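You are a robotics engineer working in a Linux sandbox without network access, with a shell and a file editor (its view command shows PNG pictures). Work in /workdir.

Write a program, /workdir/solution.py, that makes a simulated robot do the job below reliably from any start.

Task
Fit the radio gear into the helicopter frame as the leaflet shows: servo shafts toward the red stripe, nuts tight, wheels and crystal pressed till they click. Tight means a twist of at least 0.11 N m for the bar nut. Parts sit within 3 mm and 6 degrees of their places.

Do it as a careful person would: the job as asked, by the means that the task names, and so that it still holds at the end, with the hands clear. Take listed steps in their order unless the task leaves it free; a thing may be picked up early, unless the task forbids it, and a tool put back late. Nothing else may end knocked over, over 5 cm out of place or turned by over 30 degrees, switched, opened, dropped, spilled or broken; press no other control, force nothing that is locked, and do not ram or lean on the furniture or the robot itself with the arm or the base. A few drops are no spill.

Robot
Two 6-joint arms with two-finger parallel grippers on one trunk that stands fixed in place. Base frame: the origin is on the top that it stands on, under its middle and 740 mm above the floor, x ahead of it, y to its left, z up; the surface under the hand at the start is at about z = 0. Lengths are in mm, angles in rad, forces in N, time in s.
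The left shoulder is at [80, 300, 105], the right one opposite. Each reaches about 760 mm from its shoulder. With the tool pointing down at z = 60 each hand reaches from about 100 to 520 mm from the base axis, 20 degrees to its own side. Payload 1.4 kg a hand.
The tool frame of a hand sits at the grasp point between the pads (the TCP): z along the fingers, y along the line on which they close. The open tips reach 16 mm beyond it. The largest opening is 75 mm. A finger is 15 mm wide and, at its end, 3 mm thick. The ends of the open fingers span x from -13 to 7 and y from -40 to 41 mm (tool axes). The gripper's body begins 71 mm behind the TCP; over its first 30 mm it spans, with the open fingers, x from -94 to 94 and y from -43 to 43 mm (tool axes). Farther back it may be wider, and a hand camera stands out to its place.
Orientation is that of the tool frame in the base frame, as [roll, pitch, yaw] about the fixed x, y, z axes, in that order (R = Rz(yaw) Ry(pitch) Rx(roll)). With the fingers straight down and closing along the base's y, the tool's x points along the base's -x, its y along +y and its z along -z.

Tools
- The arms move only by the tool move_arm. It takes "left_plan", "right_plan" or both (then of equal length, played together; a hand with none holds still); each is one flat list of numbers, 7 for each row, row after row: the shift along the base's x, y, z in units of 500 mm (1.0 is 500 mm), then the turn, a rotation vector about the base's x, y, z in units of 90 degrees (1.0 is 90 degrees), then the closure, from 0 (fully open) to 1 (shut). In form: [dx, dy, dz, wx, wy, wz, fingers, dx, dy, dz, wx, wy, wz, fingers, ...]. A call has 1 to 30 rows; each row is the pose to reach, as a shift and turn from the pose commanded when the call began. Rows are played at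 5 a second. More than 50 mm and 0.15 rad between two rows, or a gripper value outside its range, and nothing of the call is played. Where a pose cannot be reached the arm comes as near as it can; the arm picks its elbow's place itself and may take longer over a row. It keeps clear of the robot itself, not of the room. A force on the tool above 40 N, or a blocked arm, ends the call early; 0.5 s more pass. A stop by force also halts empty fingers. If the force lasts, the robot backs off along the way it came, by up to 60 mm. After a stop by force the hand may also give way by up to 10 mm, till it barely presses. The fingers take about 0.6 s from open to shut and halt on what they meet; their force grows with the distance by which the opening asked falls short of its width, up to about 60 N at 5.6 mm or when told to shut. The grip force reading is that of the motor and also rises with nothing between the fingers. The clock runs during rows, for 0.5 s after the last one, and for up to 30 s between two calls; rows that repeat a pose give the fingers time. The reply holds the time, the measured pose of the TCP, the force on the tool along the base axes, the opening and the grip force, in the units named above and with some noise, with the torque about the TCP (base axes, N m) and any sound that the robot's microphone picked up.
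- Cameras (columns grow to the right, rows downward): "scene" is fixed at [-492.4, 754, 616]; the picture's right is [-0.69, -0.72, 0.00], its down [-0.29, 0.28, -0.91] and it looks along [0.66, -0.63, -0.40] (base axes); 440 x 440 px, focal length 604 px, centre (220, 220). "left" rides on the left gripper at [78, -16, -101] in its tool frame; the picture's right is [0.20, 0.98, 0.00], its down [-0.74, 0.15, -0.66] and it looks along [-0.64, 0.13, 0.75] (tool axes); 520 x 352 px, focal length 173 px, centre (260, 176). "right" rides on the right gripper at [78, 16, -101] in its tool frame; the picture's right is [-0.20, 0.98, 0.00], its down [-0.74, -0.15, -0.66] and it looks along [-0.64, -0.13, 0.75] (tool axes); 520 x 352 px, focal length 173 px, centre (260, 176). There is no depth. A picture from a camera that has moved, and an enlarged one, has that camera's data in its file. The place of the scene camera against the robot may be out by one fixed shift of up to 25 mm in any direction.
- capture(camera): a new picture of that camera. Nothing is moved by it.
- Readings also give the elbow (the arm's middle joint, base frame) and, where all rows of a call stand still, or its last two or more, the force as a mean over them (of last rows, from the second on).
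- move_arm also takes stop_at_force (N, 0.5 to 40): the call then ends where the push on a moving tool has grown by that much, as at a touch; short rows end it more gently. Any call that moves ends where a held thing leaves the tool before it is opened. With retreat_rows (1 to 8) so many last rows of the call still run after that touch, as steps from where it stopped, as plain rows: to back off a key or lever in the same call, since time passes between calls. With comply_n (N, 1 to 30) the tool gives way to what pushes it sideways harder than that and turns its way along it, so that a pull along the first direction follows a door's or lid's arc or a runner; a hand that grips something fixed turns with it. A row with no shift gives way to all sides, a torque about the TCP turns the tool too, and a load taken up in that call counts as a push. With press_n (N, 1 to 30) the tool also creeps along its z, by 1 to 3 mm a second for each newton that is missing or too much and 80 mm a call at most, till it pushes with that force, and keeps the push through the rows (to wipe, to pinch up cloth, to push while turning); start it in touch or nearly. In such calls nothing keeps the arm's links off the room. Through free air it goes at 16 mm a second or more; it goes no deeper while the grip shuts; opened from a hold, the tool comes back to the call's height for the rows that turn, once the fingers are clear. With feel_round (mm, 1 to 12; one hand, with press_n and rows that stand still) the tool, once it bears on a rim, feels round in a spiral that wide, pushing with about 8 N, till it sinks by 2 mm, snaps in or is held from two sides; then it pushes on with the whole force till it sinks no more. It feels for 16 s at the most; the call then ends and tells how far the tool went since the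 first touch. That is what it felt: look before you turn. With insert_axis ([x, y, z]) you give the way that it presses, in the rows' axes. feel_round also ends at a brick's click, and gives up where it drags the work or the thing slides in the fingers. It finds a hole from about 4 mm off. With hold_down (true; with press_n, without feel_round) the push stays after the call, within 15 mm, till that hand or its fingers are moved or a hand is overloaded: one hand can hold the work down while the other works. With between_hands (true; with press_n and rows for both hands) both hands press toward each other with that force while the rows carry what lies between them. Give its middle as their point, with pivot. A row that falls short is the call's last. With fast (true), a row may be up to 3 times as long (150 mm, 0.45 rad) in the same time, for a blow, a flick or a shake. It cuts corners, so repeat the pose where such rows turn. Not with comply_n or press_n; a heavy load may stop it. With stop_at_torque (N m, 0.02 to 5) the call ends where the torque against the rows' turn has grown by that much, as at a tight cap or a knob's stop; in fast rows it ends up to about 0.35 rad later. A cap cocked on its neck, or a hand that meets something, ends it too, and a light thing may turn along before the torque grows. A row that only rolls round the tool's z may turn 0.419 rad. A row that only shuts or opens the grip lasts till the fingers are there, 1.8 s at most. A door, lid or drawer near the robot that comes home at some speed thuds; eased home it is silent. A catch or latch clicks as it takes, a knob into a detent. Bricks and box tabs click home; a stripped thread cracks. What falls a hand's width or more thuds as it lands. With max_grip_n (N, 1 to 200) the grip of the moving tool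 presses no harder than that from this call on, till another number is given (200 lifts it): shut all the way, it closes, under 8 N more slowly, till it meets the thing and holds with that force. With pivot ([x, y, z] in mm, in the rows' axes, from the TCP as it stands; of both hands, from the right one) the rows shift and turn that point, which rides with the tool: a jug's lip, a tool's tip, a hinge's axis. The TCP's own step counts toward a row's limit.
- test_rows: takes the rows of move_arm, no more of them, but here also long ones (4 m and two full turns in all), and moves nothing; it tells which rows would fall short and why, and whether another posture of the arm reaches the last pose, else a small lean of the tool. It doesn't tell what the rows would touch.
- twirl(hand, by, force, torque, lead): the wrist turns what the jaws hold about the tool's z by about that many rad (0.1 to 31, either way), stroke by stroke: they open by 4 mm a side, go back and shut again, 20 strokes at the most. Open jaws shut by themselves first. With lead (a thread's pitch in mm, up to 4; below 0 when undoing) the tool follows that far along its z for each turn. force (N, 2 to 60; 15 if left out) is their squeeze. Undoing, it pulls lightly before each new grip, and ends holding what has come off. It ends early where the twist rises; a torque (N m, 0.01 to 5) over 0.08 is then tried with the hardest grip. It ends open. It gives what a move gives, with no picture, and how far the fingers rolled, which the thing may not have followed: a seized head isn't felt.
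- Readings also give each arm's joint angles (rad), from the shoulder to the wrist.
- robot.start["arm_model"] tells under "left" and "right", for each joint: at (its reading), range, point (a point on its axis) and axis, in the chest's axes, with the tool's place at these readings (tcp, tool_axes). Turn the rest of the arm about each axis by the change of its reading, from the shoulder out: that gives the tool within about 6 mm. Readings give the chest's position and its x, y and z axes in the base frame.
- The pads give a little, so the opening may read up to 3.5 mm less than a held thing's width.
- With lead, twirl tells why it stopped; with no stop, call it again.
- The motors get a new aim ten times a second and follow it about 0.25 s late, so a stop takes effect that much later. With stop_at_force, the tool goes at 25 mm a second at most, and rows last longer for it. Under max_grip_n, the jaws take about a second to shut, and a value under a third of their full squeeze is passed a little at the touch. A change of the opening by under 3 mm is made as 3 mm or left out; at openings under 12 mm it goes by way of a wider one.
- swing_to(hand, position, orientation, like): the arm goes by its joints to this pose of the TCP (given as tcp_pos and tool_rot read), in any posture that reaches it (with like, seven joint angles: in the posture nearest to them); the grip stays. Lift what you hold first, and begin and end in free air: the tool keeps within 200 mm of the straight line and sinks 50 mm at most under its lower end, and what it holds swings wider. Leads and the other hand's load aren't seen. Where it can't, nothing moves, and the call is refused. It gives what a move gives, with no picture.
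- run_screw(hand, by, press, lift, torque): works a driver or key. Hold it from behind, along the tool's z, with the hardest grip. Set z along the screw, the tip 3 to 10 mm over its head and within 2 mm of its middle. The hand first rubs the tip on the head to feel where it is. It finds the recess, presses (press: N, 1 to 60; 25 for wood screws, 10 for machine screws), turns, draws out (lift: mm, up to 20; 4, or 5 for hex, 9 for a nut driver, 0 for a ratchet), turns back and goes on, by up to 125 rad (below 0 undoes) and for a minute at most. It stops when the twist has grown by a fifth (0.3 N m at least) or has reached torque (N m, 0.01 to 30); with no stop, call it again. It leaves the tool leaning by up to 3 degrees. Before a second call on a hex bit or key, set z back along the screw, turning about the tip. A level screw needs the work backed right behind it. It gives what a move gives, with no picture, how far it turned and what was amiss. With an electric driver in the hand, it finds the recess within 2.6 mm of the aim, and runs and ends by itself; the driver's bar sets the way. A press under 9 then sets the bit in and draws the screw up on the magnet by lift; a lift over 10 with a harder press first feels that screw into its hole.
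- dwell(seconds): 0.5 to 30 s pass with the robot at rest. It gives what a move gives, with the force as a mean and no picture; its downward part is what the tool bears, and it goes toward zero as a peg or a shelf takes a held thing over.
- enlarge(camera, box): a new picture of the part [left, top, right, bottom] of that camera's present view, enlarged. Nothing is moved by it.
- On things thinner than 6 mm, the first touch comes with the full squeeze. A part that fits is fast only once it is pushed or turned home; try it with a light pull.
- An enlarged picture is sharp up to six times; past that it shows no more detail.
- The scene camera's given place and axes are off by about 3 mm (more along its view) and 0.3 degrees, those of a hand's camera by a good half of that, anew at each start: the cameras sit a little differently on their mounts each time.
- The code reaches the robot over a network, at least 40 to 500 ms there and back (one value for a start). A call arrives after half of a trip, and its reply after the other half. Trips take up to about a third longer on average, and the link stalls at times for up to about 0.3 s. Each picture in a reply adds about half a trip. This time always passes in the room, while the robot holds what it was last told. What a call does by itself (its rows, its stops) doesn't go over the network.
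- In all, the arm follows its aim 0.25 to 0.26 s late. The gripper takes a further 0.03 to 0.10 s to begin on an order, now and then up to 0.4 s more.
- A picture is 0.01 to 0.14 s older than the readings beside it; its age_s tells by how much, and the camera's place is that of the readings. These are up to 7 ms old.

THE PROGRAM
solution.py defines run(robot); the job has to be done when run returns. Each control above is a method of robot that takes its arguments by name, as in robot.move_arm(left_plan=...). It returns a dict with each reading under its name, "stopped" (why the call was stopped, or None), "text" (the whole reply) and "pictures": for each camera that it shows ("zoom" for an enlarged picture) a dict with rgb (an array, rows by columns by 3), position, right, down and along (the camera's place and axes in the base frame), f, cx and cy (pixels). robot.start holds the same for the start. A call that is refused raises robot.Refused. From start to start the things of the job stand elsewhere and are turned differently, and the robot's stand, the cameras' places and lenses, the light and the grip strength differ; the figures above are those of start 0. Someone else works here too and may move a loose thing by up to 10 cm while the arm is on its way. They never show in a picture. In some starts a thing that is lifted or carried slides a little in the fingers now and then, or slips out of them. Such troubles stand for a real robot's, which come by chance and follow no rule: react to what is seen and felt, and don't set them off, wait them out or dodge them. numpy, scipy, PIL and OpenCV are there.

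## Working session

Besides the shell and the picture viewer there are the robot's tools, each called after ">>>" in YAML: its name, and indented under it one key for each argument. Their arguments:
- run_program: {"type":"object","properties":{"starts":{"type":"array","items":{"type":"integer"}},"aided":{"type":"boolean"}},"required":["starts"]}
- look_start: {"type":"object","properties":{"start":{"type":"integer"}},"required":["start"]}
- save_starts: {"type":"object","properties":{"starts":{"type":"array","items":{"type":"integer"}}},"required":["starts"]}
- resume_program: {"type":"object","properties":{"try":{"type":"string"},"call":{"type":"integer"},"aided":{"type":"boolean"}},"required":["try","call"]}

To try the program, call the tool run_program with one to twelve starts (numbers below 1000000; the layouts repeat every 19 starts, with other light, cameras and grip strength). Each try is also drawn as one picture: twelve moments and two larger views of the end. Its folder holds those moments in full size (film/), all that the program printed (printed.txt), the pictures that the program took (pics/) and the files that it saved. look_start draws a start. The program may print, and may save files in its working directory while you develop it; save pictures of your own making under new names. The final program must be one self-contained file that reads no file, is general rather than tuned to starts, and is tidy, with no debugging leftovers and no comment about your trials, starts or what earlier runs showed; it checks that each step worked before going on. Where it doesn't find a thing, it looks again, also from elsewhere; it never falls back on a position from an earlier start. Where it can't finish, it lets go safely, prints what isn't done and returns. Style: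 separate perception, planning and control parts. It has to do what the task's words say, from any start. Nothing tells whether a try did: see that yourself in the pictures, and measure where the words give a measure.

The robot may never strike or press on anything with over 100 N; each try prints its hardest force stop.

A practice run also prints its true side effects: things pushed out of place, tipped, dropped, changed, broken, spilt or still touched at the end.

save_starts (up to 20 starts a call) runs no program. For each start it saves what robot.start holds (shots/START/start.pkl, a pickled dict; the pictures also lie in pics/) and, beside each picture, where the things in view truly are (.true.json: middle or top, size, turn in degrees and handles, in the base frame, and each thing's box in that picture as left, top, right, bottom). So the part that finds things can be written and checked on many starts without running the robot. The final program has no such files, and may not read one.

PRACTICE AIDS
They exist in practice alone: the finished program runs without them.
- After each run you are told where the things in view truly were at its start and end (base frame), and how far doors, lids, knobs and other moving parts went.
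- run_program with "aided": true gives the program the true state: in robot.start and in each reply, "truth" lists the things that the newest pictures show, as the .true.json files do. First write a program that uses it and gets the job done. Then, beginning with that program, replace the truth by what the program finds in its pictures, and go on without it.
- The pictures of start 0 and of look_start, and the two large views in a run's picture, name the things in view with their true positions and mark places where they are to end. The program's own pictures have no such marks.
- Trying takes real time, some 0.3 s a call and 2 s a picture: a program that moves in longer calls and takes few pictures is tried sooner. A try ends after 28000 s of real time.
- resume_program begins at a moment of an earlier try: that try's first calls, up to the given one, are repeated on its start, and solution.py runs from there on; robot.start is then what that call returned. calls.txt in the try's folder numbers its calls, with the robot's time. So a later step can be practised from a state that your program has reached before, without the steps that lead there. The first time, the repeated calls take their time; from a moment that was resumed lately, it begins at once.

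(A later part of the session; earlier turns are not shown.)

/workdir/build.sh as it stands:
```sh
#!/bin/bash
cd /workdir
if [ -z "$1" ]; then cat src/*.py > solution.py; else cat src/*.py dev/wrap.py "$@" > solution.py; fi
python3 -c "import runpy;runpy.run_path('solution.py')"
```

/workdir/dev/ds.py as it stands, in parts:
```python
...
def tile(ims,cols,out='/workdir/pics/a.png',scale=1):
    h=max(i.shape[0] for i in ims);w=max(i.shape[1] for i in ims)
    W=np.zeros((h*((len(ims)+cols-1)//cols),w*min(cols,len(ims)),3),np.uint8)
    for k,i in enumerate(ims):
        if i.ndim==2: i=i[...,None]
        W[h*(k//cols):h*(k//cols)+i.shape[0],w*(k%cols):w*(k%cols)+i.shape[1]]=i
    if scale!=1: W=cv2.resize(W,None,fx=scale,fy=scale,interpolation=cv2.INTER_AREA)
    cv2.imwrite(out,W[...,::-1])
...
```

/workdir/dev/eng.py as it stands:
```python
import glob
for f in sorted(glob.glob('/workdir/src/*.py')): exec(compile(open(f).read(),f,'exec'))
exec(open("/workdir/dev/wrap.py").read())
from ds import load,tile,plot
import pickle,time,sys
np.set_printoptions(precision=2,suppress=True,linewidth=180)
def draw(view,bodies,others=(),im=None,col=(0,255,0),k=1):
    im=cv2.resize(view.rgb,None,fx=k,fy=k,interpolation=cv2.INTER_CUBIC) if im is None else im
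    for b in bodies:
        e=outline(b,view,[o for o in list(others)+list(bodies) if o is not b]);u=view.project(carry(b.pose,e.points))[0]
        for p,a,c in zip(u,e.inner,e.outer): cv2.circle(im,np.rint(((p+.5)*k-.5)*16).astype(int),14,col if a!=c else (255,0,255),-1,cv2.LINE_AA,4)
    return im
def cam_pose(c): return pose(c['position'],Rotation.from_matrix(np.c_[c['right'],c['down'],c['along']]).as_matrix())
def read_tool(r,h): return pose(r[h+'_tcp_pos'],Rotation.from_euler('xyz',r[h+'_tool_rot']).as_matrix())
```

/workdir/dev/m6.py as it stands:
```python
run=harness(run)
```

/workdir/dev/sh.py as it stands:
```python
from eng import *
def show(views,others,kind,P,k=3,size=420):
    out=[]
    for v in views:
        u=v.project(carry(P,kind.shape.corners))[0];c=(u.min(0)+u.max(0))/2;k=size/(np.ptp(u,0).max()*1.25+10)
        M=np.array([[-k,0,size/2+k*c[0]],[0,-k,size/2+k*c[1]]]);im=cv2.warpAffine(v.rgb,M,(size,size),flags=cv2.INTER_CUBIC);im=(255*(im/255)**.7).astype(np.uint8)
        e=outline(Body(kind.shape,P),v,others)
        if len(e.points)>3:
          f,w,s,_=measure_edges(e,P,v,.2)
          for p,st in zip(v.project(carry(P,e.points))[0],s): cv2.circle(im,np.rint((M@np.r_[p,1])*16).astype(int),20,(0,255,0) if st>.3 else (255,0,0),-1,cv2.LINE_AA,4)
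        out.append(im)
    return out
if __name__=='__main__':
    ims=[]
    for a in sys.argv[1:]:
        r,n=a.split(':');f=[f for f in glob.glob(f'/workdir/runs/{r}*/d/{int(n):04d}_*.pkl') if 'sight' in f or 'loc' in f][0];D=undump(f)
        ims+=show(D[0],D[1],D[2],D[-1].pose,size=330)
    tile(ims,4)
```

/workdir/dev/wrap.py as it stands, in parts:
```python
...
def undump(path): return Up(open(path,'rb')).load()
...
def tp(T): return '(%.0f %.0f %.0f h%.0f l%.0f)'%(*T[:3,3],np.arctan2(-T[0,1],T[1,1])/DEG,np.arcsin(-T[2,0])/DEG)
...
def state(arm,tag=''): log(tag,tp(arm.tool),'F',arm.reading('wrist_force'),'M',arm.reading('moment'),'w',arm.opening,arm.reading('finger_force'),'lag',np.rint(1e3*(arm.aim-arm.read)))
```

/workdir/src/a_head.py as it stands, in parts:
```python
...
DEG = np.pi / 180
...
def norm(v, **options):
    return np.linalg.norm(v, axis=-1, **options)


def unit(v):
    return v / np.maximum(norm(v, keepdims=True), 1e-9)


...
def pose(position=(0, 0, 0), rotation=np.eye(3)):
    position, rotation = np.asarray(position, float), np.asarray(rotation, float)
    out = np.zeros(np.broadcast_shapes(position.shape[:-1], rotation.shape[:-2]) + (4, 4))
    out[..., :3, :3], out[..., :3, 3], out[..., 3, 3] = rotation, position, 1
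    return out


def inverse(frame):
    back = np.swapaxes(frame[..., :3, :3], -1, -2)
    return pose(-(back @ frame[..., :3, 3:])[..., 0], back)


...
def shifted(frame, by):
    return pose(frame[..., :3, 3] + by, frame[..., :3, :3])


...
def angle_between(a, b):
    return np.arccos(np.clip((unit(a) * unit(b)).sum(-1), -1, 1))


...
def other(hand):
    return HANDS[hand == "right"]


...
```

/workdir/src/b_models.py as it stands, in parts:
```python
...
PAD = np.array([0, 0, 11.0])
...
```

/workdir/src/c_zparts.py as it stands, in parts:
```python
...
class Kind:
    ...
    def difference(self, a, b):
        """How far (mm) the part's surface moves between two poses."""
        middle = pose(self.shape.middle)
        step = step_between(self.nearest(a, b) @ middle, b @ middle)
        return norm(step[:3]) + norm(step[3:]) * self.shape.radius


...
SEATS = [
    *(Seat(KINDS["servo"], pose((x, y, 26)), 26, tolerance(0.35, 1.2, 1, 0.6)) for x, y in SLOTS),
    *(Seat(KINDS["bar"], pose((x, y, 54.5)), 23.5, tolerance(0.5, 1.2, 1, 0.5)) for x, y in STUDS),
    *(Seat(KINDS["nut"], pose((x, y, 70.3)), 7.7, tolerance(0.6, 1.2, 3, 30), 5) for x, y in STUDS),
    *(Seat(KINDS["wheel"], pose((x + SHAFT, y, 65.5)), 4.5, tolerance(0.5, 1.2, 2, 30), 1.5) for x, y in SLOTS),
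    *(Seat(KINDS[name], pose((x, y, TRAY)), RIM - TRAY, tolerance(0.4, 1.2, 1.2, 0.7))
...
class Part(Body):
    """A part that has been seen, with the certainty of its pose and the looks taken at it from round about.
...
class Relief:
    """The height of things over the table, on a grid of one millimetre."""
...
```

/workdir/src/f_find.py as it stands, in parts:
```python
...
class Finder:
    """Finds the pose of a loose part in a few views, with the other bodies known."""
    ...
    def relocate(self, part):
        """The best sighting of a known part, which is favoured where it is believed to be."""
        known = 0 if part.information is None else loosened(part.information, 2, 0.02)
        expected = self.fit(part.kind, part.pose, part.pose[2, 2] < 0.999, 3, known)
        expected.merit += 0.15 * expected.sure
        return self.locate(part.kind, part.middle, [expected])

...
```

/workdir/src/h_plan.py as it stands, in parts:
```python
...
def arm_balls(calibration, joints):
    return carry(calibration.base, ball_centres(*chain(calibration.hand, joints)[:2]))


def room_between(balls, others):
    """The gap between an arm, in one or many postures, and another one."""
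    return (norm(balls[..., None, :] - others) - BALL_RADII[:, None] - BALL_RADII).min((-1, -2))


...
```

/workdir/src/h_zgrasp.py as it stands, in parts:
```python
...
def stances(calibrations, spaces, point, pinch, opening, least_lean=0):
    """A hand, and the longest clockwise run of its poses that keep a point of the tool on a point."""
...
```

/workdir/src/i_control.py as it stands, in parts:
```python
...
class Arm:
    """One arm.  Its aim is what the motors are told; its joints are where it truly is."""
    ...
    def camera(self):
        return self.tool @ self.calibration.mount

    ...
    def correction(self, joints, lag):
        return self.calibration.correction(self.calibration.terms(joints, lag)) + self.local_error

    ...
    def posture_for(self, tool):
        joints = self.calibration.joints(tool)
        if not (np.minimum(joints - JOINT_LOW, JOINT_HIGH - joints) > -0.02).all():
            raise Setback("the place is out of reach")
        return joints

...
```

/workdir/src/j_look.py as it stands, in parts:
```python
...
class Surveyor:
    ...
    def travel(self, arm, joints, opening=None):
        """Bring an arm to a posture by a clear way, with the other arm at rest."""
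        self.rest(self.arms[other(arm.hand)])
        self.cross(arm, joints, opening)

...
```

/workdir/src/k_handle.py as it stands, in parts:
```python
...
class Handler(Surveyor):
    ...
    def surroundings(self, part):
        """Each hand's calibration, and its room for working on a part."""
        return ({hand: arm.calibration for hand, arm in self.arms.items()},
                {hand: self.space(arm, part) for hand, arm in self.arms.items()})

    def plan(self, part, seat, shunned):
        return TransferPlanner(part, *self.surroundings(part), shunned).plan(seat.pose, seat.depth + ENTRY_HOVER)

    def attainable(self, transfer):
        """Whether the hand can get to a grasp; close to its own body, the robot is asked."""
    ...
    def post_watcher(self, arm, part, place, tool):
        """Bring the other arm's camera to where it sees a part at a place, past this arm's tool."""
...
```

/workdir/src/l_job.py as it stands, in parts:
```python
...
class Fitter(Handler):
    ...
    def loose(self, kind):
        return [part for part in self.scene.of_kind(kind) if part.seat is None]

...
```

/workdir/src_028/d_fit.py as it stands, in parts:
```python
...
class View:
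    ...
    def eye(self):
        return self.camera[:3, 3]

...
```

```bash
cd /workdir && sed -i 's/key=abs) < -0.3 else/key=abs) < -0.25 else/' src/f_find.py && ./build.sh dev/m6.py && cd dev && cat > w11.py <<'E'
from eng import *
S=undump(sorted(glob.glob('../runs/028_start197/d/*state.pkl'))[0])
def follow(a,path,*x,**k):
    a.read=path[-1]-a.correction(path[-1],np.zeros(6));a.aim=a.read.copy()
Arm.follow=follow;Arm.anchor=lambda *a:0;Arm.call=lambda a,c,**k:(print(c,{n:len(v)/7 for n,v in k.items()}),{'text':''})[1]
for seat in SEATS[:9]:
    p=S.loose(seat.kind)[0];r=S.plan(p,seat,[('left',np.eye(4),np.inf)]);S.attainable(r)
    if r.final:
        arm=S.arms[r.hand];arm.held=p;arm.grip=inverse(r.grasp.tool);entry=shifted(r.end,seat.depth*Z)
        S.travel(arm,arm.posture_for(shifted(entry,16*Z)@r.grasp.tool));t=time.time()
        S.post_watcher(arm,p,entry,entry@r.grasp.tool);w=S.arms[other(r.hand)];s=w.camera[:3,3]-entry[:3,3]
        print(seat.kind.name,tp(entry@r.grasp.tool),unit(s)@(entry@r.grasp.tool)[:3,:3],round(norm(s)),'%.1fs'%(time.time()-t),room_between(arm_balls(w.calibration,w.joints),arm_balls(arm.calibration,arm.joints)).round());arm.held=None
    p.seat=seat;p.pose=seat.pose
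    if seat.kind.name=='nut': h,t=stances(*S.surroundings(p),seat.pose[:3,3]+7*Z,PAD,30);print(h,len(t),tp(t[0]))
for f in glob.glob('../runs/028_start197/d/*loc_*.pkl')[:6]:
    v,b,kind,near,r=undump(f)
    if r: n=Finder(v,b,Relief(b)).relocate(Part(kind.shape,r.pose,kind,np.eye(6)));print(kind.name,round(r.support,2),round(n.support,2),kind.difference(r.pose,n.pose).round(1))
E
python3 w11.py
```

```text
servo (-4 -40 95 h-0 l35) [-0.42  0.89 -0.16] 333 0.4s 58.0
servo (-4 -120 95 h-0 l20) [-0.62  0.59 -0.53] 335 0.5s 56.0
bar (28 -54 95 h-90 l35) [-0.92 -0.38 -0.13] 282 0.5s 66.0
test_rows {'left_plan': 26.0}
nut (23 -57 96 h-30 l30) [-0.6  -0.73 -0.32] 302 0.5s 61.0
left 23 (23 -63 87 h30 l30)
nut (-27 -58 95 h75 l-10) [ 0.35  0.89 -0.28] 313 0.5s 60.0
left 26 (-30 -62 88 h36 l15)
wheel (7 -1 87 h-150 l-10) [-0.86 -0.02 -0.52] 341 0.5s 60.0
nut 0.84 0.86 0.1
wheel 0.85 0.86 0.2
servo 0.32 0.31 0.1
wheel 0.71 0.66 0.0
bar 0.77 0.79 0.1
servo 0.85 0.83 0.1
```

>>> run_program:
  starts: [198,199,200,201,202,203,204,205,206,207,208,211]

```text
start 198: the program ran to its end; ended at 2551 s after 1519 calls; force stops 0; side effects: none; picture: runs/032_start198/film.png
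truly, at the start (base frame, mm): servo middle [460.0, -132.0, 34.0], turned -90.0 degrees; servo middle [460.0, -192.0, 34.0], turned -90.0 degrees; servo middle [370.0, -132.0, 34.0], turned -90.0 degrees; servo middle [299.0, -219.0, 34.0], turned 121.0 degrees; flight battery middle [218.0, 299.0, 27.0], turned 177.0 degrees; silver gyro middle [460.0, 278.0, 29.0], turned -90.0 degrees; red receiver middle [362.0, 277.0, 23.0], turned -31.0 degrees; bar nut middle [329.0, -61.0, 18.0], turned -152.0 degrees; bar nut middle [185.0, 53.0, 6.0], turned 141.0 degrees; servo wheel middle [300.0, -112.0, 17.0], turned -90.0 degrees; servo wheel middle [365.0, -196.0, 17.0], turned -22.0 degrees; servo wheel middle [219.0, -182.0, 17.0], turned 6.0 degrees; servo wheel middle [221.0, -61.0, 17.0], turned 163.0 degrees; receiver crystal middle [349.0, 161.0, 15.0], turned -143.0 degrees; orange t-shirt middle [307.0, -376.0, 37.0], its own corners (two of the hem, then the upper outer ends) [[327.0, -431.0, 3.0], [290.0, -377.0, 1.0], [325.0, -284.0, 1.0], [357.0, -355.0, 1.0]], the middle of its top edge [324.0, -337.0, 53.0], 17% lying open; red tape gun middle [324.0, 459.0, 29.0], turned 2.0 degrees
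truly, at the end (base frame, mm): servo middle [429.0, 28.0, 48.0], turned -90.0 degrees; servo middle [429.0, -12.0, 48.0], turned -90.0 degrees; servo middle [430.0, 68.0, 48.0], turned -91.0 degrees; servo middle [429.0, -52.0, 48.0], turned -90.0 degrees; clamp bar middle [457.0, 7.0, 62.0], turned -90.0 degrees; clamp bar middle [402.0, 8.0, 62.0], turned -90.0 degrees; flight battery middle [429.0, 190.0, 41.0], turned -90.0 degrees; silver gyro middle [401.0, 133.0, 43.0], turned -90.0 degrees; red receiver middle [458.0, 131.0, 37.0], turned -90.0 degrees; bar nut middle [402.0, 8.0, 76.0], turned 88.0 degrees; bar nut middle [457.0, 8.0, 76.0], turned 168.0 degrees; servo wheel middle [438.0, 28.0, 70.0], turned -73.0 degrees; servo wheel middle [438.0, -12.0, 70.0], turned 50.0 degrees; servo wheel middle [438.0, -52.0, 70.0], turned 46.0 degrees; servo wheel middle [439.0, 68.0, 70.0], turned -30.0 degrees; receiver crystal middle [458.0, 131.0, 54.0], turned -90.0 degrees
All parts are fitted.

start 199: the program ran to its end; ended at 1146 s after 622 calls; force stops 0; side effects: none; picture: runs/032_start199/film.png
truly, at the start (base frame, mm): servo middle [460.0, -132.0, 34.0], turned -90.0 degrees; servo middle [448.0, -218.0, 34.0], turned 42.0 degrees; servo middle [370.0, -132.0, 34.0], turned -90.0 degrees; servo middle [374.0, -253.0, 10.0], turned -62.0 degrees; clamp bar middle [305.0, 63.0, 20.0], turned -90.0 degrees; clamp bar middle [206.0, 92.0, 19.0], turned 138.0 degrees; flight battery middle [212.0, 344.0, 27.0], turned -38.0 degrees; silver gyro middle [489.0, 275.0, 29.0], turned 0.0 degrees; red receiver middle [352.0, 262.0, 23.0], turned -150.0 degrees; bar nut middle [305.0, -57.0, 18.0], turned -90.0 degrees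; bar nut middle [88.0, -137.0, 6.0], turned -135.0 degrees; servo wheel middle [300.0, -112.0, 17.0], turned -90.0 degrees; servo wheel middle [152.0, 8.0, 5.0], turned 84.0 degrees; servo wheel middle [205.0, -50.0, 11.0], turned 90.0 degrees; receiver crystal middle [418.0, -102.0, 15.0], turned 156.0 degrees; orange t-shirt middle [307.0, -376.0, 37.0], its own corners (two of the hem, then the upper outer ends) [[327.0, -431.0, 3.0], [290.0, -377.0, 1.0], [325.0, -284.0, 1.0], [357.0, -355.0, 1.0]], the middle of its top edge [324.0, -337.0, 53.0], 17% lying open
truly, at the end (base frame, mm): servo middle [430.0, 28.0, 48.0], turned -91.0 degrees; servo middle [430.0, -12.0, 48.0], turned -89.0 degrees; servo middle [429.0, 69.0, 48.0], turned -90.0 degrees; servo middle [374.0, -253.0, 10.0], turned -62.0 degrees; clamp bar middle [305.0, 63.0, 20.0], turned -90.0 degrees; clamp bar middle [206.0, 92.0, 19.0], turned 138.0 degrees; flight battery middle [212.0, 344.0, 27.0], turned -38.0 degrees; silver gyro middle [489.0, 275.0, 29.0], turned 0.0 degrees; red receiver middle [352.0, 262.0, 23.0], turned -150.0 degrees; bar nut middle [305.0, -57.0, 18.0], turned -90.0 degrees; bar nut middle [88.0, -137.0, 6.0], turned -135.0 degrees; servo wheel middle [300.0, -112.0, 17.0], turned -90.0 degrees; servo wheel middle [152.0, 8.0, 5.0], turned 84.0 degrees; servo wheel middle [205.0, -50.0, 11.0], turned 90.0 degrees; orange t-shirt middle [307.0, -376.0, 37.0], its own corners (two of the hem, then the upper outer ends) [[327.0, -431.0, 3.0], [290.0, -377.0, 1.0], [325.0, -284.0, 1.0], [357.0, -355.0, 1.0]], the middle of its top edge [324.0, -337.0, 53.0], 17% lying open; red tape gun middle [324.0, 459.0, 29.0], turned 2.0 degrees
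Stopped: a servo could not be fitted.
Not fitted: servo, bar, bar, nut, nut, wheel, wheel, wheel, wheel, receiver, gyro, battery, crystal.

start 200: the program ran to its end; ended at 2530 s after 1286 calls; force stops 0; side effects: none; picture: runs/032_start200/film.png
truly, at the start (base frame, mm): servo middle [460.0, 68.0, 34.0], turned -90.0 degrees; servo middle [494.0, 16.0, 34.0], turned -170.0 degrees; servo middle [370.0, 68.0, 34.0], turned -90.0 degrees; servo middle [425.0, -6.0, 34.0], turned 49.0 degrees; clamp bar middle [305.0, 263.0, 20.0], turned -90.0 degrees; clamp bar middle [181.0, 331.0, 15.0], turned 121.0 degrees; flight battery middle [212.0, 482.0, 27.0], turned 12.0 degrees; silver gyro middle [487.0, 473.0, 29.0], turned 135.0 degrees; red receiver middle [375.0, 468.0, 23.0], turned -90.0 degrees; bar nut middle [340.0, 141.0, 18.0], turned -157.0 degrees; bar nut middle [200.0, 98.0, 10.0], turned -60.0 degrees; servo wheel middle [297.0, 154.0, 17.0], turned -7.0 degrees; servo wheel middle [300.0, 33.0, 17.0], turned -90.0 degrees; servo wheel middle [204.0, 2.0, 10.0], turned -2.0 degrees; servo wheel middle [158.0, 203.0, 5.0], turned -24.0 degrees; receiver crystal middle [310.0, 375.0, 15.0], turned -1.0 degrees
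truly, at the end (base frame, mm): servo middle [430.0, 229.0, 48.0], turned -91.0 degrees; servo middle [431.0, 188.0, 48.0], turned -90.0 degrees; servo middle [431.0, 269.0, 48.0], turned -90.0 degrees; servo middle [430.0, 148.0, 48.0], turned -90.0 degrees; clamp bar middle [457.0, 209.0, 62.0], turned -90.0 degrees; clamp bar middle [402.0, 208.0, 62.0], turned -90.0 degrees; flight battery middle [429.0, 390.0, 42.0], turned -90.0 degrees; silver gyro middle [401.0, 333.0, 43.0], turned -90.0 degrees; red receiver middle [459.0, 332.0, 37.0], turned -91.0 degrees; bar nut middle [458.0, 208.0, 76.0], turned -154.0 degrees; bar nut middle [403.0, 208.0, 76.0], turned -172.0 degrees; servo wheel middle [440.0, 269.0, 70.0], turned -169.0 degrees; servo wheel middle [439.0, 228.0, 70.0], turned -47.0 degrees; servo wheel middle [439.0, 148.0, 70.0], turned 95.0 degrees; servo wheel middle [440.0, 188.0, 70.0], turned -151.0 degrees; receiver crystal middle [459.0, 332.0, 54.0], turned 89.0 degrees
Stopped: there is no place to look from.
All parts are fitted.

start 201: the program ran to its end; ended at 2362 s after 1387 calls; force stops 0; side effects: none; picture: runs/032_start201/film.png
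truly, at the start (base frame, mm): servo middle [460.0, -82.0, 34.0], turned -90.0 degrees; servo middle [480.0, -122.0, 34.0], turned 105.0 degrees; servo middle [370.0, -82.0, 34.0], turned -90.0 degrees; servo middle [399.0, -157.0, 34.0], turned 24.0 degrees; clamp bar middle [305.0, 113.0, 20.0], turned -90.0 degrees; clamp bar middle [189.0, 230.0, 8.0], turned 98.0 degrees; flight battery middle [174.0, 102.0, 15.0], turned 168.0 degrees; silver gyro middle [460.0, 328.0, 29.0], turned -90.0 degrees; red receiver middle [375.0, 318.0, 23.0], turned -90.0 degrees; bar nut middle [335.0, -14.0, 18.0], turned -72.0 degrees; bar nut middle [120.0, 60.0, 6.0], turned 158.0 degrees; servo wheel middle [300.0, -62.0, 17.0], turned -90.0 degrees; servo wheel middle [300.0, -117.0, 17.0], turned -90.0 degrees; servo wheel middle [217.0, -34.0, 17.0], turned -107.0 degrees; servo wheel middle [96.0, 4.0, 5.0], turned -166.0 degrees; receiver crystal middle [350.0, 98.0, 15.0], turned -66.0 degrees
truly, at the end (base frame, mm): servo middle [430.0, 78.0, 48.0], turned -91.0 degrees; servo middle [429.0, -2.0, 48.0], turned -90.0 degrees; servo middle [430.0, 118.0, 48.0], turned -91.0 degrees; servo middle [430.0, 38.0, 48.0], turned -91.0 degrees; clamp bar middle [457.0, 57.0, 62.0], turned -90.0 degrees; clamp bar middle [403.0, 58.0, 62.0], turned 90.0 degrees; flight battery middle [431.0, 239.0, 42.0], turned -90.0 degrees; silver gyro middle [401.0, 182.0, 43.0], turned -91.0 degrees; red receiver middle [458.0, 182.0, 37.0], turned -90.0 degrees; bar nut middle [457.0, 58.0, 76.0], turned -76.0 degrees; bar nut middle [402.0, 58.0, 76.0], turned -119.0 degrees; servo wheel middle [439.0, 78.0, 70.0], turned -60.0 degrees; servo wheel middle [439.0, 38.0, 70.0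], turned -73.0 degrees; servo wheel middle [439.0, 118.0, 70.0], turned 77.0 degrees; servo wheel middle [438.0, -2.0, 70.0], turned -97.0 degrees; receiver crystal middle [458.0, 182.0, 54.0], turned -90.0 degrees
All parts are fitted.

start 202: the program ran to its end; ended at 1232 s after 682 calls; force stops 0; side effects: none; picture: runs/032_start202/film.png
truly, at the start (base frame, mm): servo middle [432.0, -138.0, 34.0], turned -9.0 degrees; servo middle [536.0, -191.0, 10.0], turned -149.0 degrees; servo middle [394.0, -130.0, 34.0], turned -3.0 degrees; servo middle [384.0, -219.0, 34.0], turned 104.0 degrees; clamp bar middle [305.0, 63.0, 20.0], turned -90.0 degrees; clamp bar middle [245.0, 118.0, 20.0], turned 66.0 degrees; flight battery middle [227.0, 304.0, 27.0], turned -89.0 degrees; silver gyro middle [437.0, 288.0, 29.0], turned -16.0 degrees; red receiver middle [375.0, 268.0, 23.0], turned -90.0 degrees; bar nut middle [349.0, -139.0, 18.0], turned -139.0 degrees; bar nut middle [167.0, -62.0, 6.0], turned 60.0 degrees; servo wheel middle [295.0, -39.0, 17.0], turned 101.0 degrees; servo wheel middle [447.0, -206.0, 17.0], turned -2.0 degrees; servo wheel middle [126.0, -120.0, 5.0], turned -168.0 degrees; servo wheel middle [237.0, -1.0, 17.0], turned -16.0 degrees; receiver crystal middle [337.0, 36.0, 15.0], turned -167.0 degrees
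truly, at the end (base frame, mm): servo middle [429.0, 28.0, 48.0], turned -90.0 degrees; servo middle [348.0, -90.0, 22.0], turned -3.0 degrees; servo middle [429.0, -12.0, 48.0], turned -90.0 degrees; servo middle [429.0, 69.0, 48.0], turned -90.0 degrees; clamp bar middle [305.0, 63.0, 20.0], turned -90.0 degrees; clamp bar middle [245.0, 118.0, 20.0], turned 66.0 degrees; flight battery middle [227.0, 304.0, 27.0], turned -88.0 degrees; silver gyro middle [437.0, 288.0, 29.0], turned -16.0 degrees; red receiver middle [375.0, 268.0, 23.0], turned -90.0 degrees; bar nut middle [349.0, -139.0, 18.0], turned -139.0 degrees; bar nut middle [167.0, -62.0, 6.0], turned 60.0 degrees; servo wheel middle [295.0, -39.0, 17.0], turned 101.0 degrees; servo wheel middle [447.0, -206.0, 17.0], turned -2.0 degrees; servo wheel middle [126.0, -120.0, 5.0], turned -168.0 degrees; servo wheel middle [237.0, -1.0, 17.0], turned -16.0 degrees; receiver crystal middle [337.0, 36.0, 15.0], turned -167.0 degrees
Stopped: a servo could not be fitted.
Not fitted: servo, bar, bar, nut, nut, wheel, wheel, wheel, wheel, receiver, gyro, battery, crystal.

start 203: the program ran to its end; ended at 954 s after 509 calls; force stops 0; side effects: none; picture: runs/032_start203/film.png
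truly, at the start (base frame, mm): servo middle [460.0, 68.0, 34.0], turned -90.0 degrees; servo middle [500.0, 28.0, 34.0], turned -97.0 degrees; servo middle [370.0, 68.0, 34.0], turned -90.0 degrees; servo middle [352.0, -62.0, 10.0], turned 131.0 degrees; clamp bar middle [305.0, 263.0, 20.0], turned -90.0 degrees; clamp bar middle [187.0, 420.0, 17.0], turned -172.0 degrees; flight battery middle [244.0, 511.0, 27.0], turned -112.0 degrees; silver gyro middle [473.0, 457.0, 29.0], turned 4.0 degrees; red receiver middle [357.0, 474.0, 23.0], turned 108.0 degrees; bar nut middle [330.0, 163.0, 18.0], turned 1.0 degrees; bar nut middle [280.0, 366.0, 18.0], turned 145.0 degrees; servo wheel middle [300.0, 88.0, 17.0], turned -90.0 degrees; servo wheel middle [386.0, 22.0, 17.0], turned -161.0 degrees; servo wheel middle [150.0, -8.0, 5.0], turned -46.0 degrees; servo wheel middle [58.0, 163.0, 5.0], turned 53.0 degrees; receiver crystal middle [325.0, 421.0, 15.0], turned -121.0 degrees
truly, at the end (base frame, mm): servo middle [430.0, 228.0, 48.0], turned -90.0 degrees; servo middle [430.0, 188.0, 48.0], turned -90.0 degrees; servo middle [430.0, 268.0, 48.0], turned -90.0 degrees; servo middle [256.0, 26.0, 22.0], turned -174.0 degrees; clamp bar middle [305.0, 263.0, 20.0], turned -90.0 degrees; clamp bar middle [187.0, 420.0, 17.0], turned -172.0 degrees; flight battery middle [244.0, 511.0, 27.0], turned -112.0 degrees; silver gyro middle [473.0, 457.0, 29.0], turned 4.0 degrees; red receiver middle [357.0, 474.0, 23.0], turned 108.0 degrees; bar nut middle [330.0, 163.0, 18.0], turned 1.0 degrees; bar nut middle [280.0, 366.0, 18.0], turned 146.0 degrees; servo wheel middle [300.0, 88.0, 17.0], turned -90.0 degrees; servo wheel middle [386.0, 22.0, 17.0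], turned -161.0 degrees; servo wheel middle [150.0, -8.0, 5.0], turned -46.0 degrees; servo wheel middle [58.0, 163.0, 5.0], turned 53.0 degrees; receiver crystal middle [325.0, 421.0, 15.0], turned -121.0 degrees
Stopped: a servo could not be fitted.
Not fitted: servo, bar, bar, nut, nut, wheel, wheel, wheel, wheel, receiver, gyro, battery, crystal.

start 204: the program ran to its end; ended at 2581 s after 1384 calls; force stops 0; side effects: none; picture: runs/032_start204/film.png
truly, at the start (base frame, mm): servo middle [460.0, -132.0, 34.0], turned -90.0 degrees; servo middle [496.0, -206.0, 34.0], turned -122.0 degrees; servo middle [370.0, -132.0, 34.0], turned -90.0 degrees; servo middle [343.0, -189.0, 34.0], turned 168.0 degrees; clamp bar middle [305.0, 63.0, 20.0], turned -90.0 degrees; clamp bar middle [189.0, 140.0, 17.0], turned -4.0 degrees; flight battery middle [223.0, 337.0, 27.0], turned -100.0 degrees; silver gyro middle [460.0, 278.0, 29.0], turned -90.0 degrees; red receiver middle [334.0, 285.0, 23.0], turned 10.0 degrees; bar nut middle [322.0, 165.0, 18.0], turned 169.0 degrees; bar nut middle [161.0, 41.0, 6.0], turned -6.0 degrees; servo wheel middle [300.0, -112.0, 17.0], turned -90.0 degrees; servo wheel middle [300.0, -167.0, 17.0], turned -90.0 degrees; servo wheel middle [166.0, -171.0, 5.0], turned 18.0 degrees; servo wheel middle [118.0, -121.0, 5.0], turned 16.0 degrees; receiver crystal middle [497.0, 259.0, 15.0], turned -100.0 degrees
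truly, at the end (base frame, mm): servo middle [430.0, -12.0, 48.0], turned -89.0 degrees; servo middle [430.0, 28.0, 48.0], turned -91.0 degrees; servo middle [431.0, 68.0, 48.0], turned -90.0 degrees; servo middle [431.0, -52.0, 48.0], turned -90.0 degrees; clamp bar middle [457.0, 8.0, 62.0], turned -90.0 degrees; clamp bar middle [402.0, 8.0, 62.0], turned -90.0 degrees; flight battery middle [429.0, 190.0, 42.0], turned -90.0 degrees; silver gyro middle [401.0, 131.0, 43.0], turned -90.0 degrees; red receiver middle [459.0, 132.0, 37.0], turned -90.0 degrees; bar nut middle [457.0, 8.0, 76.0], turned -160.0 degrees; bar nut middle [402.0, 8.0, 76.0], turned 43.0 degrees; servo wheel middle [440.0, 68.0, 70.0], turned -68.0 degrees; servo wheel middle [439.0, 28.0, 70.0], turned -52.0 degrees; servo wheel middle [439.0, -12.0, 70.0], turned 85.0 degrees; servo wheel middle [440.0, -52.0, 70.0], turned 118.0 degrees; receiver crystal middle [459.0, 132.0, 54.0], turned -89.0 degrees
All parts are fitted.

start 205: the program ran to its end; ended at 2993 s after 1624 calls; force stops 0; side effects: none; picture: runs/032_start205/film.png
truly, at the start (base frame, mm): servo middle [485.0, -126.0, 34.0], turned 172.0 degrees; servo middle [460.0, -192.0, 34.0], turned -90.0 degrees; servo middle [345.0, 126.0, 34.0], turned -179.0 degrees; servo middle [368.0, -239.0, 27.0], turned -5.0 degrees; clamp bar middle [305.0, 63.0, 20.0], turned -90.0 degrees; clamp bar middle [226.0, 105.0, 20.0], turned 90.0 degrees; flight battery middle [280.0, 326.0, 27.0], turned -1.0 degrees; silver gyro middle [460.0, 278.0, 29.0], turned -90.0 degrees; red receiver middle [368.0, 281.0, 23.0], turned 29.0 degrees; bar nut middle [365.0, -111.0, 18.0], turned -74.0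 degrees; servo wheel middle [354.0, -158.0, 17.0], turned 52.0 degrees; servo wheel middle [300.0, -167.0, 17.0], turned -90.0 degrees; receiver crystal middle [325.0, -110.0, 15.0], turned -146.0 degrees; orange t-shirt middle [307.0, -376.0, 37.0], its own corners (two of the hem, then the upper outer ends) [[327.0, -431.0, 3.0], [290.0, -377.0, 1.0], [325.0, -284.0, 1.0], [357.0, -355.0, 1.0]], the middle of its top edge [324.0, -337.0, 53.0], 17% lying open; red tape gun middle [324.0, 459.0, 29.0], turned 2.0 degrees; helicopter frame middle [430.0, 68.0, 45.0], turned -90.0 degrees
truly, at the end (base frame, mm): servo middle [429.0, -12.0, 48.0], turned -90.0 degrees; servo middle [429.0, 67.0, 48.0], turned -90.0 degrees; servo middle [429.0, -52.0, 48.0], turned -90.0 degrees; servo middle [429.0, 28.0, 48.0], turned -90.0 degrees; clamp bar middle [402.0, 8.0, 62.0], turned -90.0 degrees; clamp bar middle [457.0, 8.0, 62.0], turned 89.0 degrees; flight battery middle [429.0, 190.0, 42.0], turned -90.0 degrees; silver gyro middle [401.0, 132.0, 43.0], turned -92.0 degrees; red receiver middle [459.0, 132.0, 37.0], turned -90.0 degrees; bar nut middle [457.0, 8.0, 76.0], turned -2.0 degrees; bar nut middle [402.0, 8.0, 76.0], turned 130.0 degrees; servo wheel middle [438.0, -12.0, 70.0], turned 141.0 degrees; servo wheel middle [438.0, -52.0, 70.0], turned -16.0 degrees; servo wheel middle [438.0, 67.0, 70.0], turned 46.0 degrees; servo wheel middle [438.0, 28.0, 70.0], turned -21.0 degrees; receiver crystal middle [459.0, 132.0, 54.0], turned -91.0 degrees
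All parts are fitted.

start 206: the program ran to its end; ended at 2549 s after 1546 calls; force stops 0; side effects: none; picture: runs/032_start206/film.png
truly, at the start (base frame, mm): servo middle [460.0, -32.0, 34.0], turned -90.0 degrees; servo middle [413.0, -108.0, 34.0], turned -16.0 degrees; servo middle [370.0, -32.0, 34.0], turned -90.0 degrees; servo middle [357.0, -120.0, 34.0], turned 1.0 degrees; clamp bar middle [305.0, 163.0, 20.0], turned -90.0 degrees; clamp bar middle [189.0, 169.0, 17.0], turned 142.0 degrees; flight battery middle [280.0, 373.0, 27.0], turned -90.0 degrees; silver gyro middle [476.0, 358.0, 29.0], turned -59.0 degrees; red receiver middle [400.0, 361.0, 23.0], turned 163.0 degrees; bar nut middle [344.0, 61.0, 18.0], turned 76.0 degrees; bar nut middle [217.0, -9.0, 18.0], turned 17.0 degrees; servo wheel middle [300.0, -12.0, 17.0], turned -90.0 degrees; servo wheel middle [293.0, -128.0, 7.0], turned 91.0 degrees; servo wheel middle [142.0, 62.0, 5.0], turned -131.0 degrees; servo wheel middle [179.0, -101.0, 5.0], turned -167.0 degrees; receiver crystal middle [356.0, 349.0, 15.0], turned 142.0 degrees
truly, at the end (base frame, mm): servo middle [430.0, 128.0, 48.0], turned -90.0 degrees; servo middle [429.0, 48.0, 48.0], turned -90.0 degrees; servo middle [430.0, 168.0, 48.0], turned -90.0 degrees; servo middle [430.0, 88.0, 48.0], turned -90.0 degrees; clamp bar middle [457.0, 108.0, 62.0], turned -90.0 degrees; clamp bar middle [402.0, 108.0, 62.0], turned -90.0 degrees; flight battery middle [280.0, 373.0, 27.0], turned -90.0 degrees; silver gyro middle [476.0, 358.0, 29.0], turned -59.0 degrees; red receiver middle [400.0, 361.0, 23.0], turned 163.0 degrees; bar nut middle [457.0, 108.0, 76.0], turned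 73.0 degrees; bar nut middle [402.0, 108.0, 76.0], turned 45.0 degrees; servo wheel middle [439.0, 168.0, 70.0], turned -14.0 degrees; servo wheel middle [439.0, 88.0, 70.0], turned -153.0 degrees; servo wheel middle [439.0, 128.0, 70.0], turned -23.0 degrees; servo wheel middle [179.0, -101.0, 5.0], turned -167.0 degrees; receiver crystal middle [356.0, 349.0, 15.0], turned 142.0 degrees
Stopped: a wheel could not be fitted.
Not fitted: wheel, receiver, gyro, battery, crystal.

start 207: the program ran to its end; ended at 1319 s after 658 calls; force stops 0; side effects: none; picture: runs/032_start207/film.png
truly, at the start (base frame, mm): servo middle [390.0, -32.0, 34.0], turned -51.0 degrees; servo middle [426.0, -106.0, 34.0], turned -10.0 degrees; servo middle [320.0, -32.0, 34.0], turned -90.0 degrees; servo middle [327.0, -147.0, 10.0], turned -153.0 degrees; clamp bar middle [255.0, 163.0, 20.0], turned -90.0 degrees; clamp bar middle [150.0, 244.0, 17.0], turned 73.0 degrees; flight battery middle [195.0, 379.0, 27.0], turned 165.0 degrees; silver gyro middle [410.0, 378.0, 29.0], turned -90.0 degrees; red receiver middle [336.0, 370.0, 23.0], turned 62.0 degrees; bar nut middle [277.0, 43.0, 18.0], turned 179.0 degrees; bar nut middle [230.0, 279.0, 18.0], turned 167.0 degrees; servo wheel middle [250.0, -12.0, 17.0], turned -90.0 degrees; servo wheel middle [227.0, 30.0, 17.0], turned -44.0 degrees; receiver crystal middle [284.0, 117.0, 15.0], turned 59.0 degrees; helicopter frame middle [380.0, 168.0, 45.0], turned -90.0 degrees; orange t-shirt middle [257.0, -276.0, 37.0], its own corners (two of the hem, then the upper outer ends) [[277.0, -331.0, 3.0], [240.0, -277.0, 1.0], [275.0, -184.0, 1.0], [307.0, -255.0, 1.0]], the middle of its top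 edge [274.0, -237.0, 53.0], 17% lying open
truly, at the end (base frame, mm): servo middle [380.0, 128.0, 48.0], turned -90.0 degrees; servo middle [379.0, 88.0, 48.0], turned -90.0 degrees; servo middle [380.0, 168.0, 48.0], turned -90.0 degrees; servo middle [327.0, -147.0, 10.0], turned -153.0 degrees; clamp bar middle [255.0, 163.0, 20.0], turned -90.0 degrees; clamp bar middle [150.0, 244.0, 17.0], turned 73.0 degrees; flight battery middle [195.0, 379.0, 27.0], turned 165.0 degrees; silver gyro middle [410.0, 378.0, 29.0], turned -90.0 degrees; red receiver middle [336.0, 370.0, 23.0], turned 62.0 degrees; bar nut middle [277.0, 43.0, 18.0], turned 179.0 degrees; bar nut middle [230.0, 279.0, 18.0], turned 167.0 degrees; servo wheel middle [250.0, -12.0, 17.0], turned -90.0 degrees; servo wheel middle [250.0, -67.0, 17.0], turned -90.0 degrees; servo wheel middle [100.0, 67.0, 5.0], turned -173.0 degrees; servo wheel middle [227.0, 30.0, 17.0], turned -44.0 degrees; receiver crystal middle [284.0, 117.0, 15.0], turned 59.0 degrees
Stopped: a servo could not be fitted.
Not fitted: servo, bar, bar, nut, nut, wheel, wheel, wheel, wheel, receiver, gyro, battery, crystal.

start 208: the program ran to its end; ended at 1031 s after 500 calls; force stops 0; side effects: none; picture: runs/032_start208/film.png
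truly, at the start (base frame, mm): servo middle [460.0, -132.0, 34.0], turned -90.0 degrees; servo middle [486.0, -251.0, 10.0], turned -124.0 degrees; servo middle [370.0, -132.0, 34.0], turned -90.0 degrees; servo middle [370.0, -192.0, 34.0], turned -90.0 degrees; clamp bar middle [305.0, 63.0, 20.0], turned -90.0 degrees; clamp bar middle [175.0, 205.0, 8.0], turned -82.0 degrees; flight battery middle [271.0, 228.0, 27.0], turned 34.0 degrees; silver gyro middle [452.0, 251.0, 29.0], turned 179.0 degrees; red receiver middle [375.0, 268.0, 23.0], turned -90.0 degrees; bar nut middle [318.0, -44.0, 18.0], turned 32.0 degrees; bar nut middle [234.0, -162.0, 18.0], turned -172.0 degrees; servo wheel middle [300.0, -112.0, 17.0], turned -90.0 degrees; servo wheel middle [300.0, -167.0, 17.0], turned -90.0 degrees; servo wheel middle [121.0, -132.0, 5.0], turned 172.0 degrees; servo wheel middle [184.0, -20.0, 5.0], turned -133.0 degrees; receiver crystal middle [341.0, 157.0, 15.0], turned -119.0 degrees
truly, at the end (base frame, mm): servo middle [430.0, 68.0, 48.0], turned -90.0 degrees; servo middle [275.0, -39.0, 22.0], turned 5.0 degrees; servo middle [430.0, 28.0, 48.0], turned -90.0 degrees; servo middle [430.0, -12.0, 48.0], turned -89.0 degrees; clamp bar middle [250.0, 115.0, 20.0], turned -90.0 degrees; clamp bar middle [175.0, 205.0, 8.0], turned -82.0 degrees; flight battery middle [271.0, 228.0, 27.0], turned 34.0 degrees; silver gyro middle [452.0, 251.0, 29.0], turned 179.0 degrees; red receiver middle [375.0, 268.0, 23.0], turned -90.0 degrees; bar nut middle [318.0, -44.0, 18.0], turned 32.0 degrees; bar nut middle [234.0, -162.0, 18.0], turned -172.0 degrees; servo wheel middle [300.0, -112.0, 17.0], turned -90.0 degrees; servo wheel middle [300.0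, -167.0, 17.0], turned -90.0 degrees; servo wheel middle [121.0, -132.0, 5.0], turned 172.0 degrees; servo wheel middle [184.0, -20.0, 5.0], turned -133.0 degrees; receiver crystal middle [341.0, 157.0, 15.0], turned -119.0 degrees
Stopped: a servo could not be fitted.
Not fitted: servo, bar, bar, nut, nut, wheel, wheel, wheel, wheel, receiver, gyro, battery, crystal.

start 211: the program ran to its end; ended at 1189 s after 661 calls; force stops 0; side effects: none; picture: runs/032_start211/film.png
truly, at the start (base frame, mm): servo middle [477.0, -147.0, 34.0], turned 86.0 degrees; servo middle [301.0, -55.0, 34.0], turned 167.0 degrees; servo middle [370.0, -132.0, 34.0], turned -90.0 degrees; servo middle [292.0, -250.0, 10.0], turned 121.0 degrees; clamp bar middle [305.0, 63.0, 20.0], turned -90.0 degrees; clamp bar middle [177.0, 118.0, 8.0], turned -101.0 degrees; flight battery middle [226.0, 319.0, 27.0], turned 30.0 degrees; silver gyro middle [473.0, 266.0, 29.0], turned -155.0 degrees; red receiver middle [339.0, 212.0, 23.0], turned 2.0 degrees; bar nut middle [344.0, -38.0, 18.0], turned -101.0 degrees; servo wheel middle [300.0, -112.0, 17.0], turned -90.0 degrees; servo wheel middle [300.0, -167.0, 17.0], turned -90.0 degrees; servo wheel middle [133.0, -2.0, 5.0], turned -116.0 degrees; servo wheel middle [93.0, -138.0, 5.0], turned 21.0 degrees; receiver crystal middle [334.0, 134.0, 15.0], turned 35.0 degrees; orange t-shirt middle [307.0, -376.0, 37.0], its own corners (two of the hem, then the upper outer ends) [[327.0, -431.0, 3.0], [290.0, -377.0, 1.0], [324.0, -284.0, 1.0], [357.0, -355.0, 1.0]], the middle of its top edge [324.0, -337.0, 53.0], 17% lying open
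truly, at the end (base frame, mm): servo middle [430.0, -12.0, 48.0], turned -89.0 degrees; servo middle [431.0, 69.0, 48.0], turned -90.0 degrees; servo middle [430.0, 27.0, 48.0], turned -90.0 degrees; servo middle [255.0, -134.0, 22.0], turned -174.0 degrees; clamp bar middle [305.0, 63.0, 20.0], turned -90.0 degrees; clamp bar middle [177.0, 118.0, 8.0], turned -101.0 degrees; flight battery middle [226.0, 319.0, 27.0], turned 30.0 degrees; silver gyro middle [473.0, 266.0, 29.0], turned -155.0 degrees; red receiver middle [339.0, 212.0, 23.0], turned 3.0 degrees; bar nut middle [277.0, 166.0, 18.0], turned -70.0 degrees; servo wheel middle [301.0, -112.0, 17.0], turned -91.0 degrees; servo wheel middle [300.0, -167.0, 17.0], turned -90.0 degrees; servo wheel middle [133.0, -2.0, 5.0], turned -116.0 degrees; servo wheel middle [93.0, -138.0, 5.0], turned 21.0 degrees; receiver crystal middle [334.0, 134.0, 15.0], turned 36.0 degrees; orange t-shirt middle [307.0, -376.0, 37.0], its own corners (two of the hem, then the upper outer ends) [[327.0, -431.0, 3.0], [290.0, -377.0, 1.0], [324.0, -284.0, 1.0], [357.0, -355.0, 1.0]], the middle of its top edge [324.0, -337.0, 53.0], 17% lying open
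Stopped: a servo could not be fitted.
Not fitted: servo, bar, bar, nut, nut, wheel, wheel, wheel, wheel, receiver, gyro, battery, crystal.
```

```bash
cd /workdir && ./st 032 | cut -c1-900
```

```text
198 L8 2551s cpu141  [servo] SER SER SER set_down SER BAR set_down BAR <441 the frame is not where it was> set_down lose <484 is gone> seek NUT NUT WHE WHE WHE WHE REC GYR BAT set_down CRY
199 L9 1146s cpu175  [servo, wheel] SER SER set_down SER seek seek seek <463 the hand did not get there> lose <471 is gone> seek seek seek lose <596 is gone> seek <617 is not where it was> <617 a servo could not be fitted>
200 L10 2530s cpu139  [] SER SER SER set_down SER BAR BAR <421 the hand did not get there> NUT <664 is not where it was> NUT WHE WHE WHE WHE REC GYR BAT set_down CRY <1278 there is no place to look from>
201 L11 2362s cpu160  [gyro] SER SER lose <190 is gone> seek lose <199 is gone> seek set_down SER set_down SER lose <329 is gone> seek BAR BAR NUT <657 the hand did not get there> NUT WHE WHE WHE WHE REC seek GYR set_down BAT set_down CRY GYR
202 L12 1232s cpu156  [servo] seek set_down SER seek SER SER seek seek seek seek set_down <583 is not where it was> set_down set_down set_down set_down <670 is not where it was> <677 is not where it was> <677 a servo could not be fitted>
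203 L13 954s cpu177  [] SER SER SER set_down set_down set_down set_down set_down set_down set_down set_down <389 is not where it was> set_down set_down <437 is not where it was> set_down set_down set_down <504 a servo could not be fitted>
204 L14 2581s cpu131  [] SER SER SER SER <292 slip> lose seek BAR BAR BAR NUT NUT WHE WHE WHE WHE <1065 slip> lose seek REC GYR BAT set_down CRY
205 L15 2993s cpu180  [] <108 slip> lose seek SER set_down SER set_down SER set_down SER SER BAR BAR BAR NUT NUT WHE WHE WHE WHE REC GYR BAT set_down set_down set_down <1566 does not go in> set_down CRY
206 L16 2549s cpu345  [] SER SER set_down SER set_down SER BAR BAR NUT NUT WHE WHE lose <999 is gone> seek lose <1010 is gone> seek set_down WHE seek seek seek seek seek <1369 row 1 steps farther than a row c> <1371 the arm fell short> seek seek lose <1473 is gone> seek seek <1543 a wheel could not be fitted>
207 L17 1319s cpu103  [] SER set_down SER lose <190 is gone> seek set_down SER seek seek seek seek seek seek seek seek <655 a servo could not be fitted>
208 L18 1031s cpu183  [] <110 the hand did not get there> SER SER SER lose <282 is gone> seek seek set_down set_down set_down set_down set_down <414 is not where it was> set_down <441 is not where it was> <449 is not where it was> set_down set_down <495 is not where it was> <495 a servo could not be fitted>
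211 L2 1189s cpu136  [servo] SER SER set_down SER seek seek seek seek seek seek seek set_down set_down set_down set_down set_down set_down <632 is not where it was> set_down <656 a servo could not be fitted>
```

```bash
cd /workdir && cp -r src src_032; ./lg2 032:203 250 330 | grep -v 'stroke\|release' | cut -c1-175 | head -24; cd dev; python3 - <<'E'
from sh import *
ims=[]
for n,at in ((199,(-56,-321)),(207,(-53,-315)),(211,(-138,-318)),(202,(106,-259)),(208,(56,-319)),(206,(-251,-269))):
    L=[]
    for f in sorted(glob.glob('../runs/032_start%d/d/*loc_%s.pkl'%(n,'wheel' if n==206 else 'servo'))):
        v,b,kind,near,r=undump(f)
        if norm(near[:2]-at)<30 and r: L.append((f[-18:-14],v,b,kind,r))
    print(n,[(l[0],'%.2f/%.2f'%(l[4].support,l[4].agreement),round(angle_between(l[4].pose[:3,2],Z)/DEG)) for l in L[:7]],len(L))
    for l in L[:2]: ims+=show(l[1][-1:],l[2],l[3],l[4].pose,size=280)
tile(ims,4)
E
```

```text
252 locate servo 1 (-175.2 -240.1 22.2 y-120.0 t90.2) sup 0.80 agr 0.83 sh 1.00 m 1.00 True
252 plan servo ('right', False, (6.55), [0.0, 4.0, 11.0], 40, '(-171 -242 35 h-30 l35)', '(-187 -233 35 h150 l-40)', '(-179.8 -237.2 14.5 y60.0 t14.7)')
255 locate servo 1 (-174.3 -241.5 22.1 y-119.9 t90.0) sup 0.88 agr 0.76 sh 1.00 m 1.18 True
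262 track servo 1 (-154.7 -252.8 52.2 y-119.8 t90.2) 0.74 121 moved 1.23
262 grip servo w 39.3 [-0.1 -0. -1.1 0.1 -0.2 -0.2]
265 track servo 1 (-181.5 -237.8 44.4 y59.9 t15.0) 0.87 121 moved 0.26
265 grip servo w 39.3 [-0. -0. 0.1 0.1 0.2 0.1]
265 * set_down
271 locate servo 1 (-156.4 -251.8 21.9 y59.9 t90.0) sup 0.75 agr 0.79 sh 1.00 m 0.76 True
271 plan servo ('right', False, (6.76), [0.0, 4.0, 11.0], 40, '(-160 -249 35 h150 l35)', '(-187 -233 35 h150 l-40)', '(-179.8 -237.2 14.5 y60.0 t14.7)')
274 locate servo 1 (-155.7 -252.4 22.2 y60.0 t90.0) sup 0.71 agr 0.58 sh 1.00 m 0.75 True
281 track servo 1 (-176.7 -241.6 53.1 y60.3 t90.9) 0.73 123 moved 2.48
281 grip servo w 39.3 [-2. -0. 0.4 -0.5 -0.7 0. ]
284 track servo 1 (-183.1 -241.3 41.7 y59.6 t15.1) 0.89 121 moved 0.18
284 grip servo w 39.3 [-0. -0. 0.1 -0.2 -0. -0. ]
284 * set_down
290 locate servo 1 (-155.2 -253.0 21.9 y60.6 t90.0) sup 0.74 agr 0.77 sh 1.00 m 0.73 True
290 plan servo ('right', False, (7.86), [0.0, 4.0, 11.0], 40, '(-159 -251 35 h151 l35)', '(-187 -233 35 h150 l-40)', '(-179.8 -237.2 14.5 y60.0 t14.7)')
293 locate servo 1 (-156.5 -251.8 22.4 y60.9 t90.6) sup 0.72 agr 0.59 sh 1.00 m 0.78 True
300 track servo 1 (-175.5 -241.2 52.7 y61.0 t90.9) 0.74 121 moved 0.97
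300 grip servo w 39.3 [ 0.1 -0.1 -0.7 -0.2 -0.2 -0.3]
303 track servo 1 (-183.1 -237.0 44.4 y60.0 t15.5) 0.88 121 moved 0.16
303 grip servo w 39.3 [-0. -0. 0.1 0. 0. 0.1]
303 * set_down
199 [('0078', '0.36/0.54', 90), ('0091', '0.47/0.55', 90), ('0342', '0.64/0.80', 90), ('0347', '0.80/0.66', 90), ('0353', '0.74/0.60', 90), ('0400', '0.72/0.63', 90), ('0404', '0.71/0.55', 90)] 28
207 [('0058', '0.40/0.68', 91), ('0069', '0.80/0.63', 90), ('0251', '0.80/0.69', 90), ('0255', '0.73/0.60', 90), ('0300', '0.71/0.66', 92), ('0304', '0.75/0.66', 91), ('0348', '0.48/0.68', 70)] 22
211 [('0083', '0.28/0.47', 90), ('0241', '0.66/0.44', 90), ('0254', '0.43/0.53', 90), ('0281', '0.15/0.74', 0), ('0297', '0.55/0.67', 90), ('0302', '0.63/0.53', 90), ('0312', '0.43/0.69', 112)] 22
202 [('0082', '0.77/0.60', 90), ('0118', '0.89/0.68', 89), ('0122', '0.80/0.67', 89), ('0255', '0.92/0.70', 89), ('0260', '0.53/0.68', 90), ('0265', '0.84/0.68', 89), ('0409', '0.89/0.64', 89)] 16
208 [('0099', '0.66/0.66', 90), ('0263', '0.64/0.64', 89), ('0267', '0.59/0.57', 90), ('0271', '0.59/0.55', 90), ('0276', '0.71/0.60', 89), ('0282', '0.50/0.48', 90), ('0289', '0.63/0.56', 90)] 17
206 [('0070', '0.78/0.82', 180), ('1082', '0.67/0.87', 179), ('1086', '0.71/0.84', 178), ('1139', '0.76/0.85', 179), ('1143', '0.72/0.87', 179), ('1197', '0.72/0.84', 179), ('1201', '0.75/0.83', 179)] 15
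```

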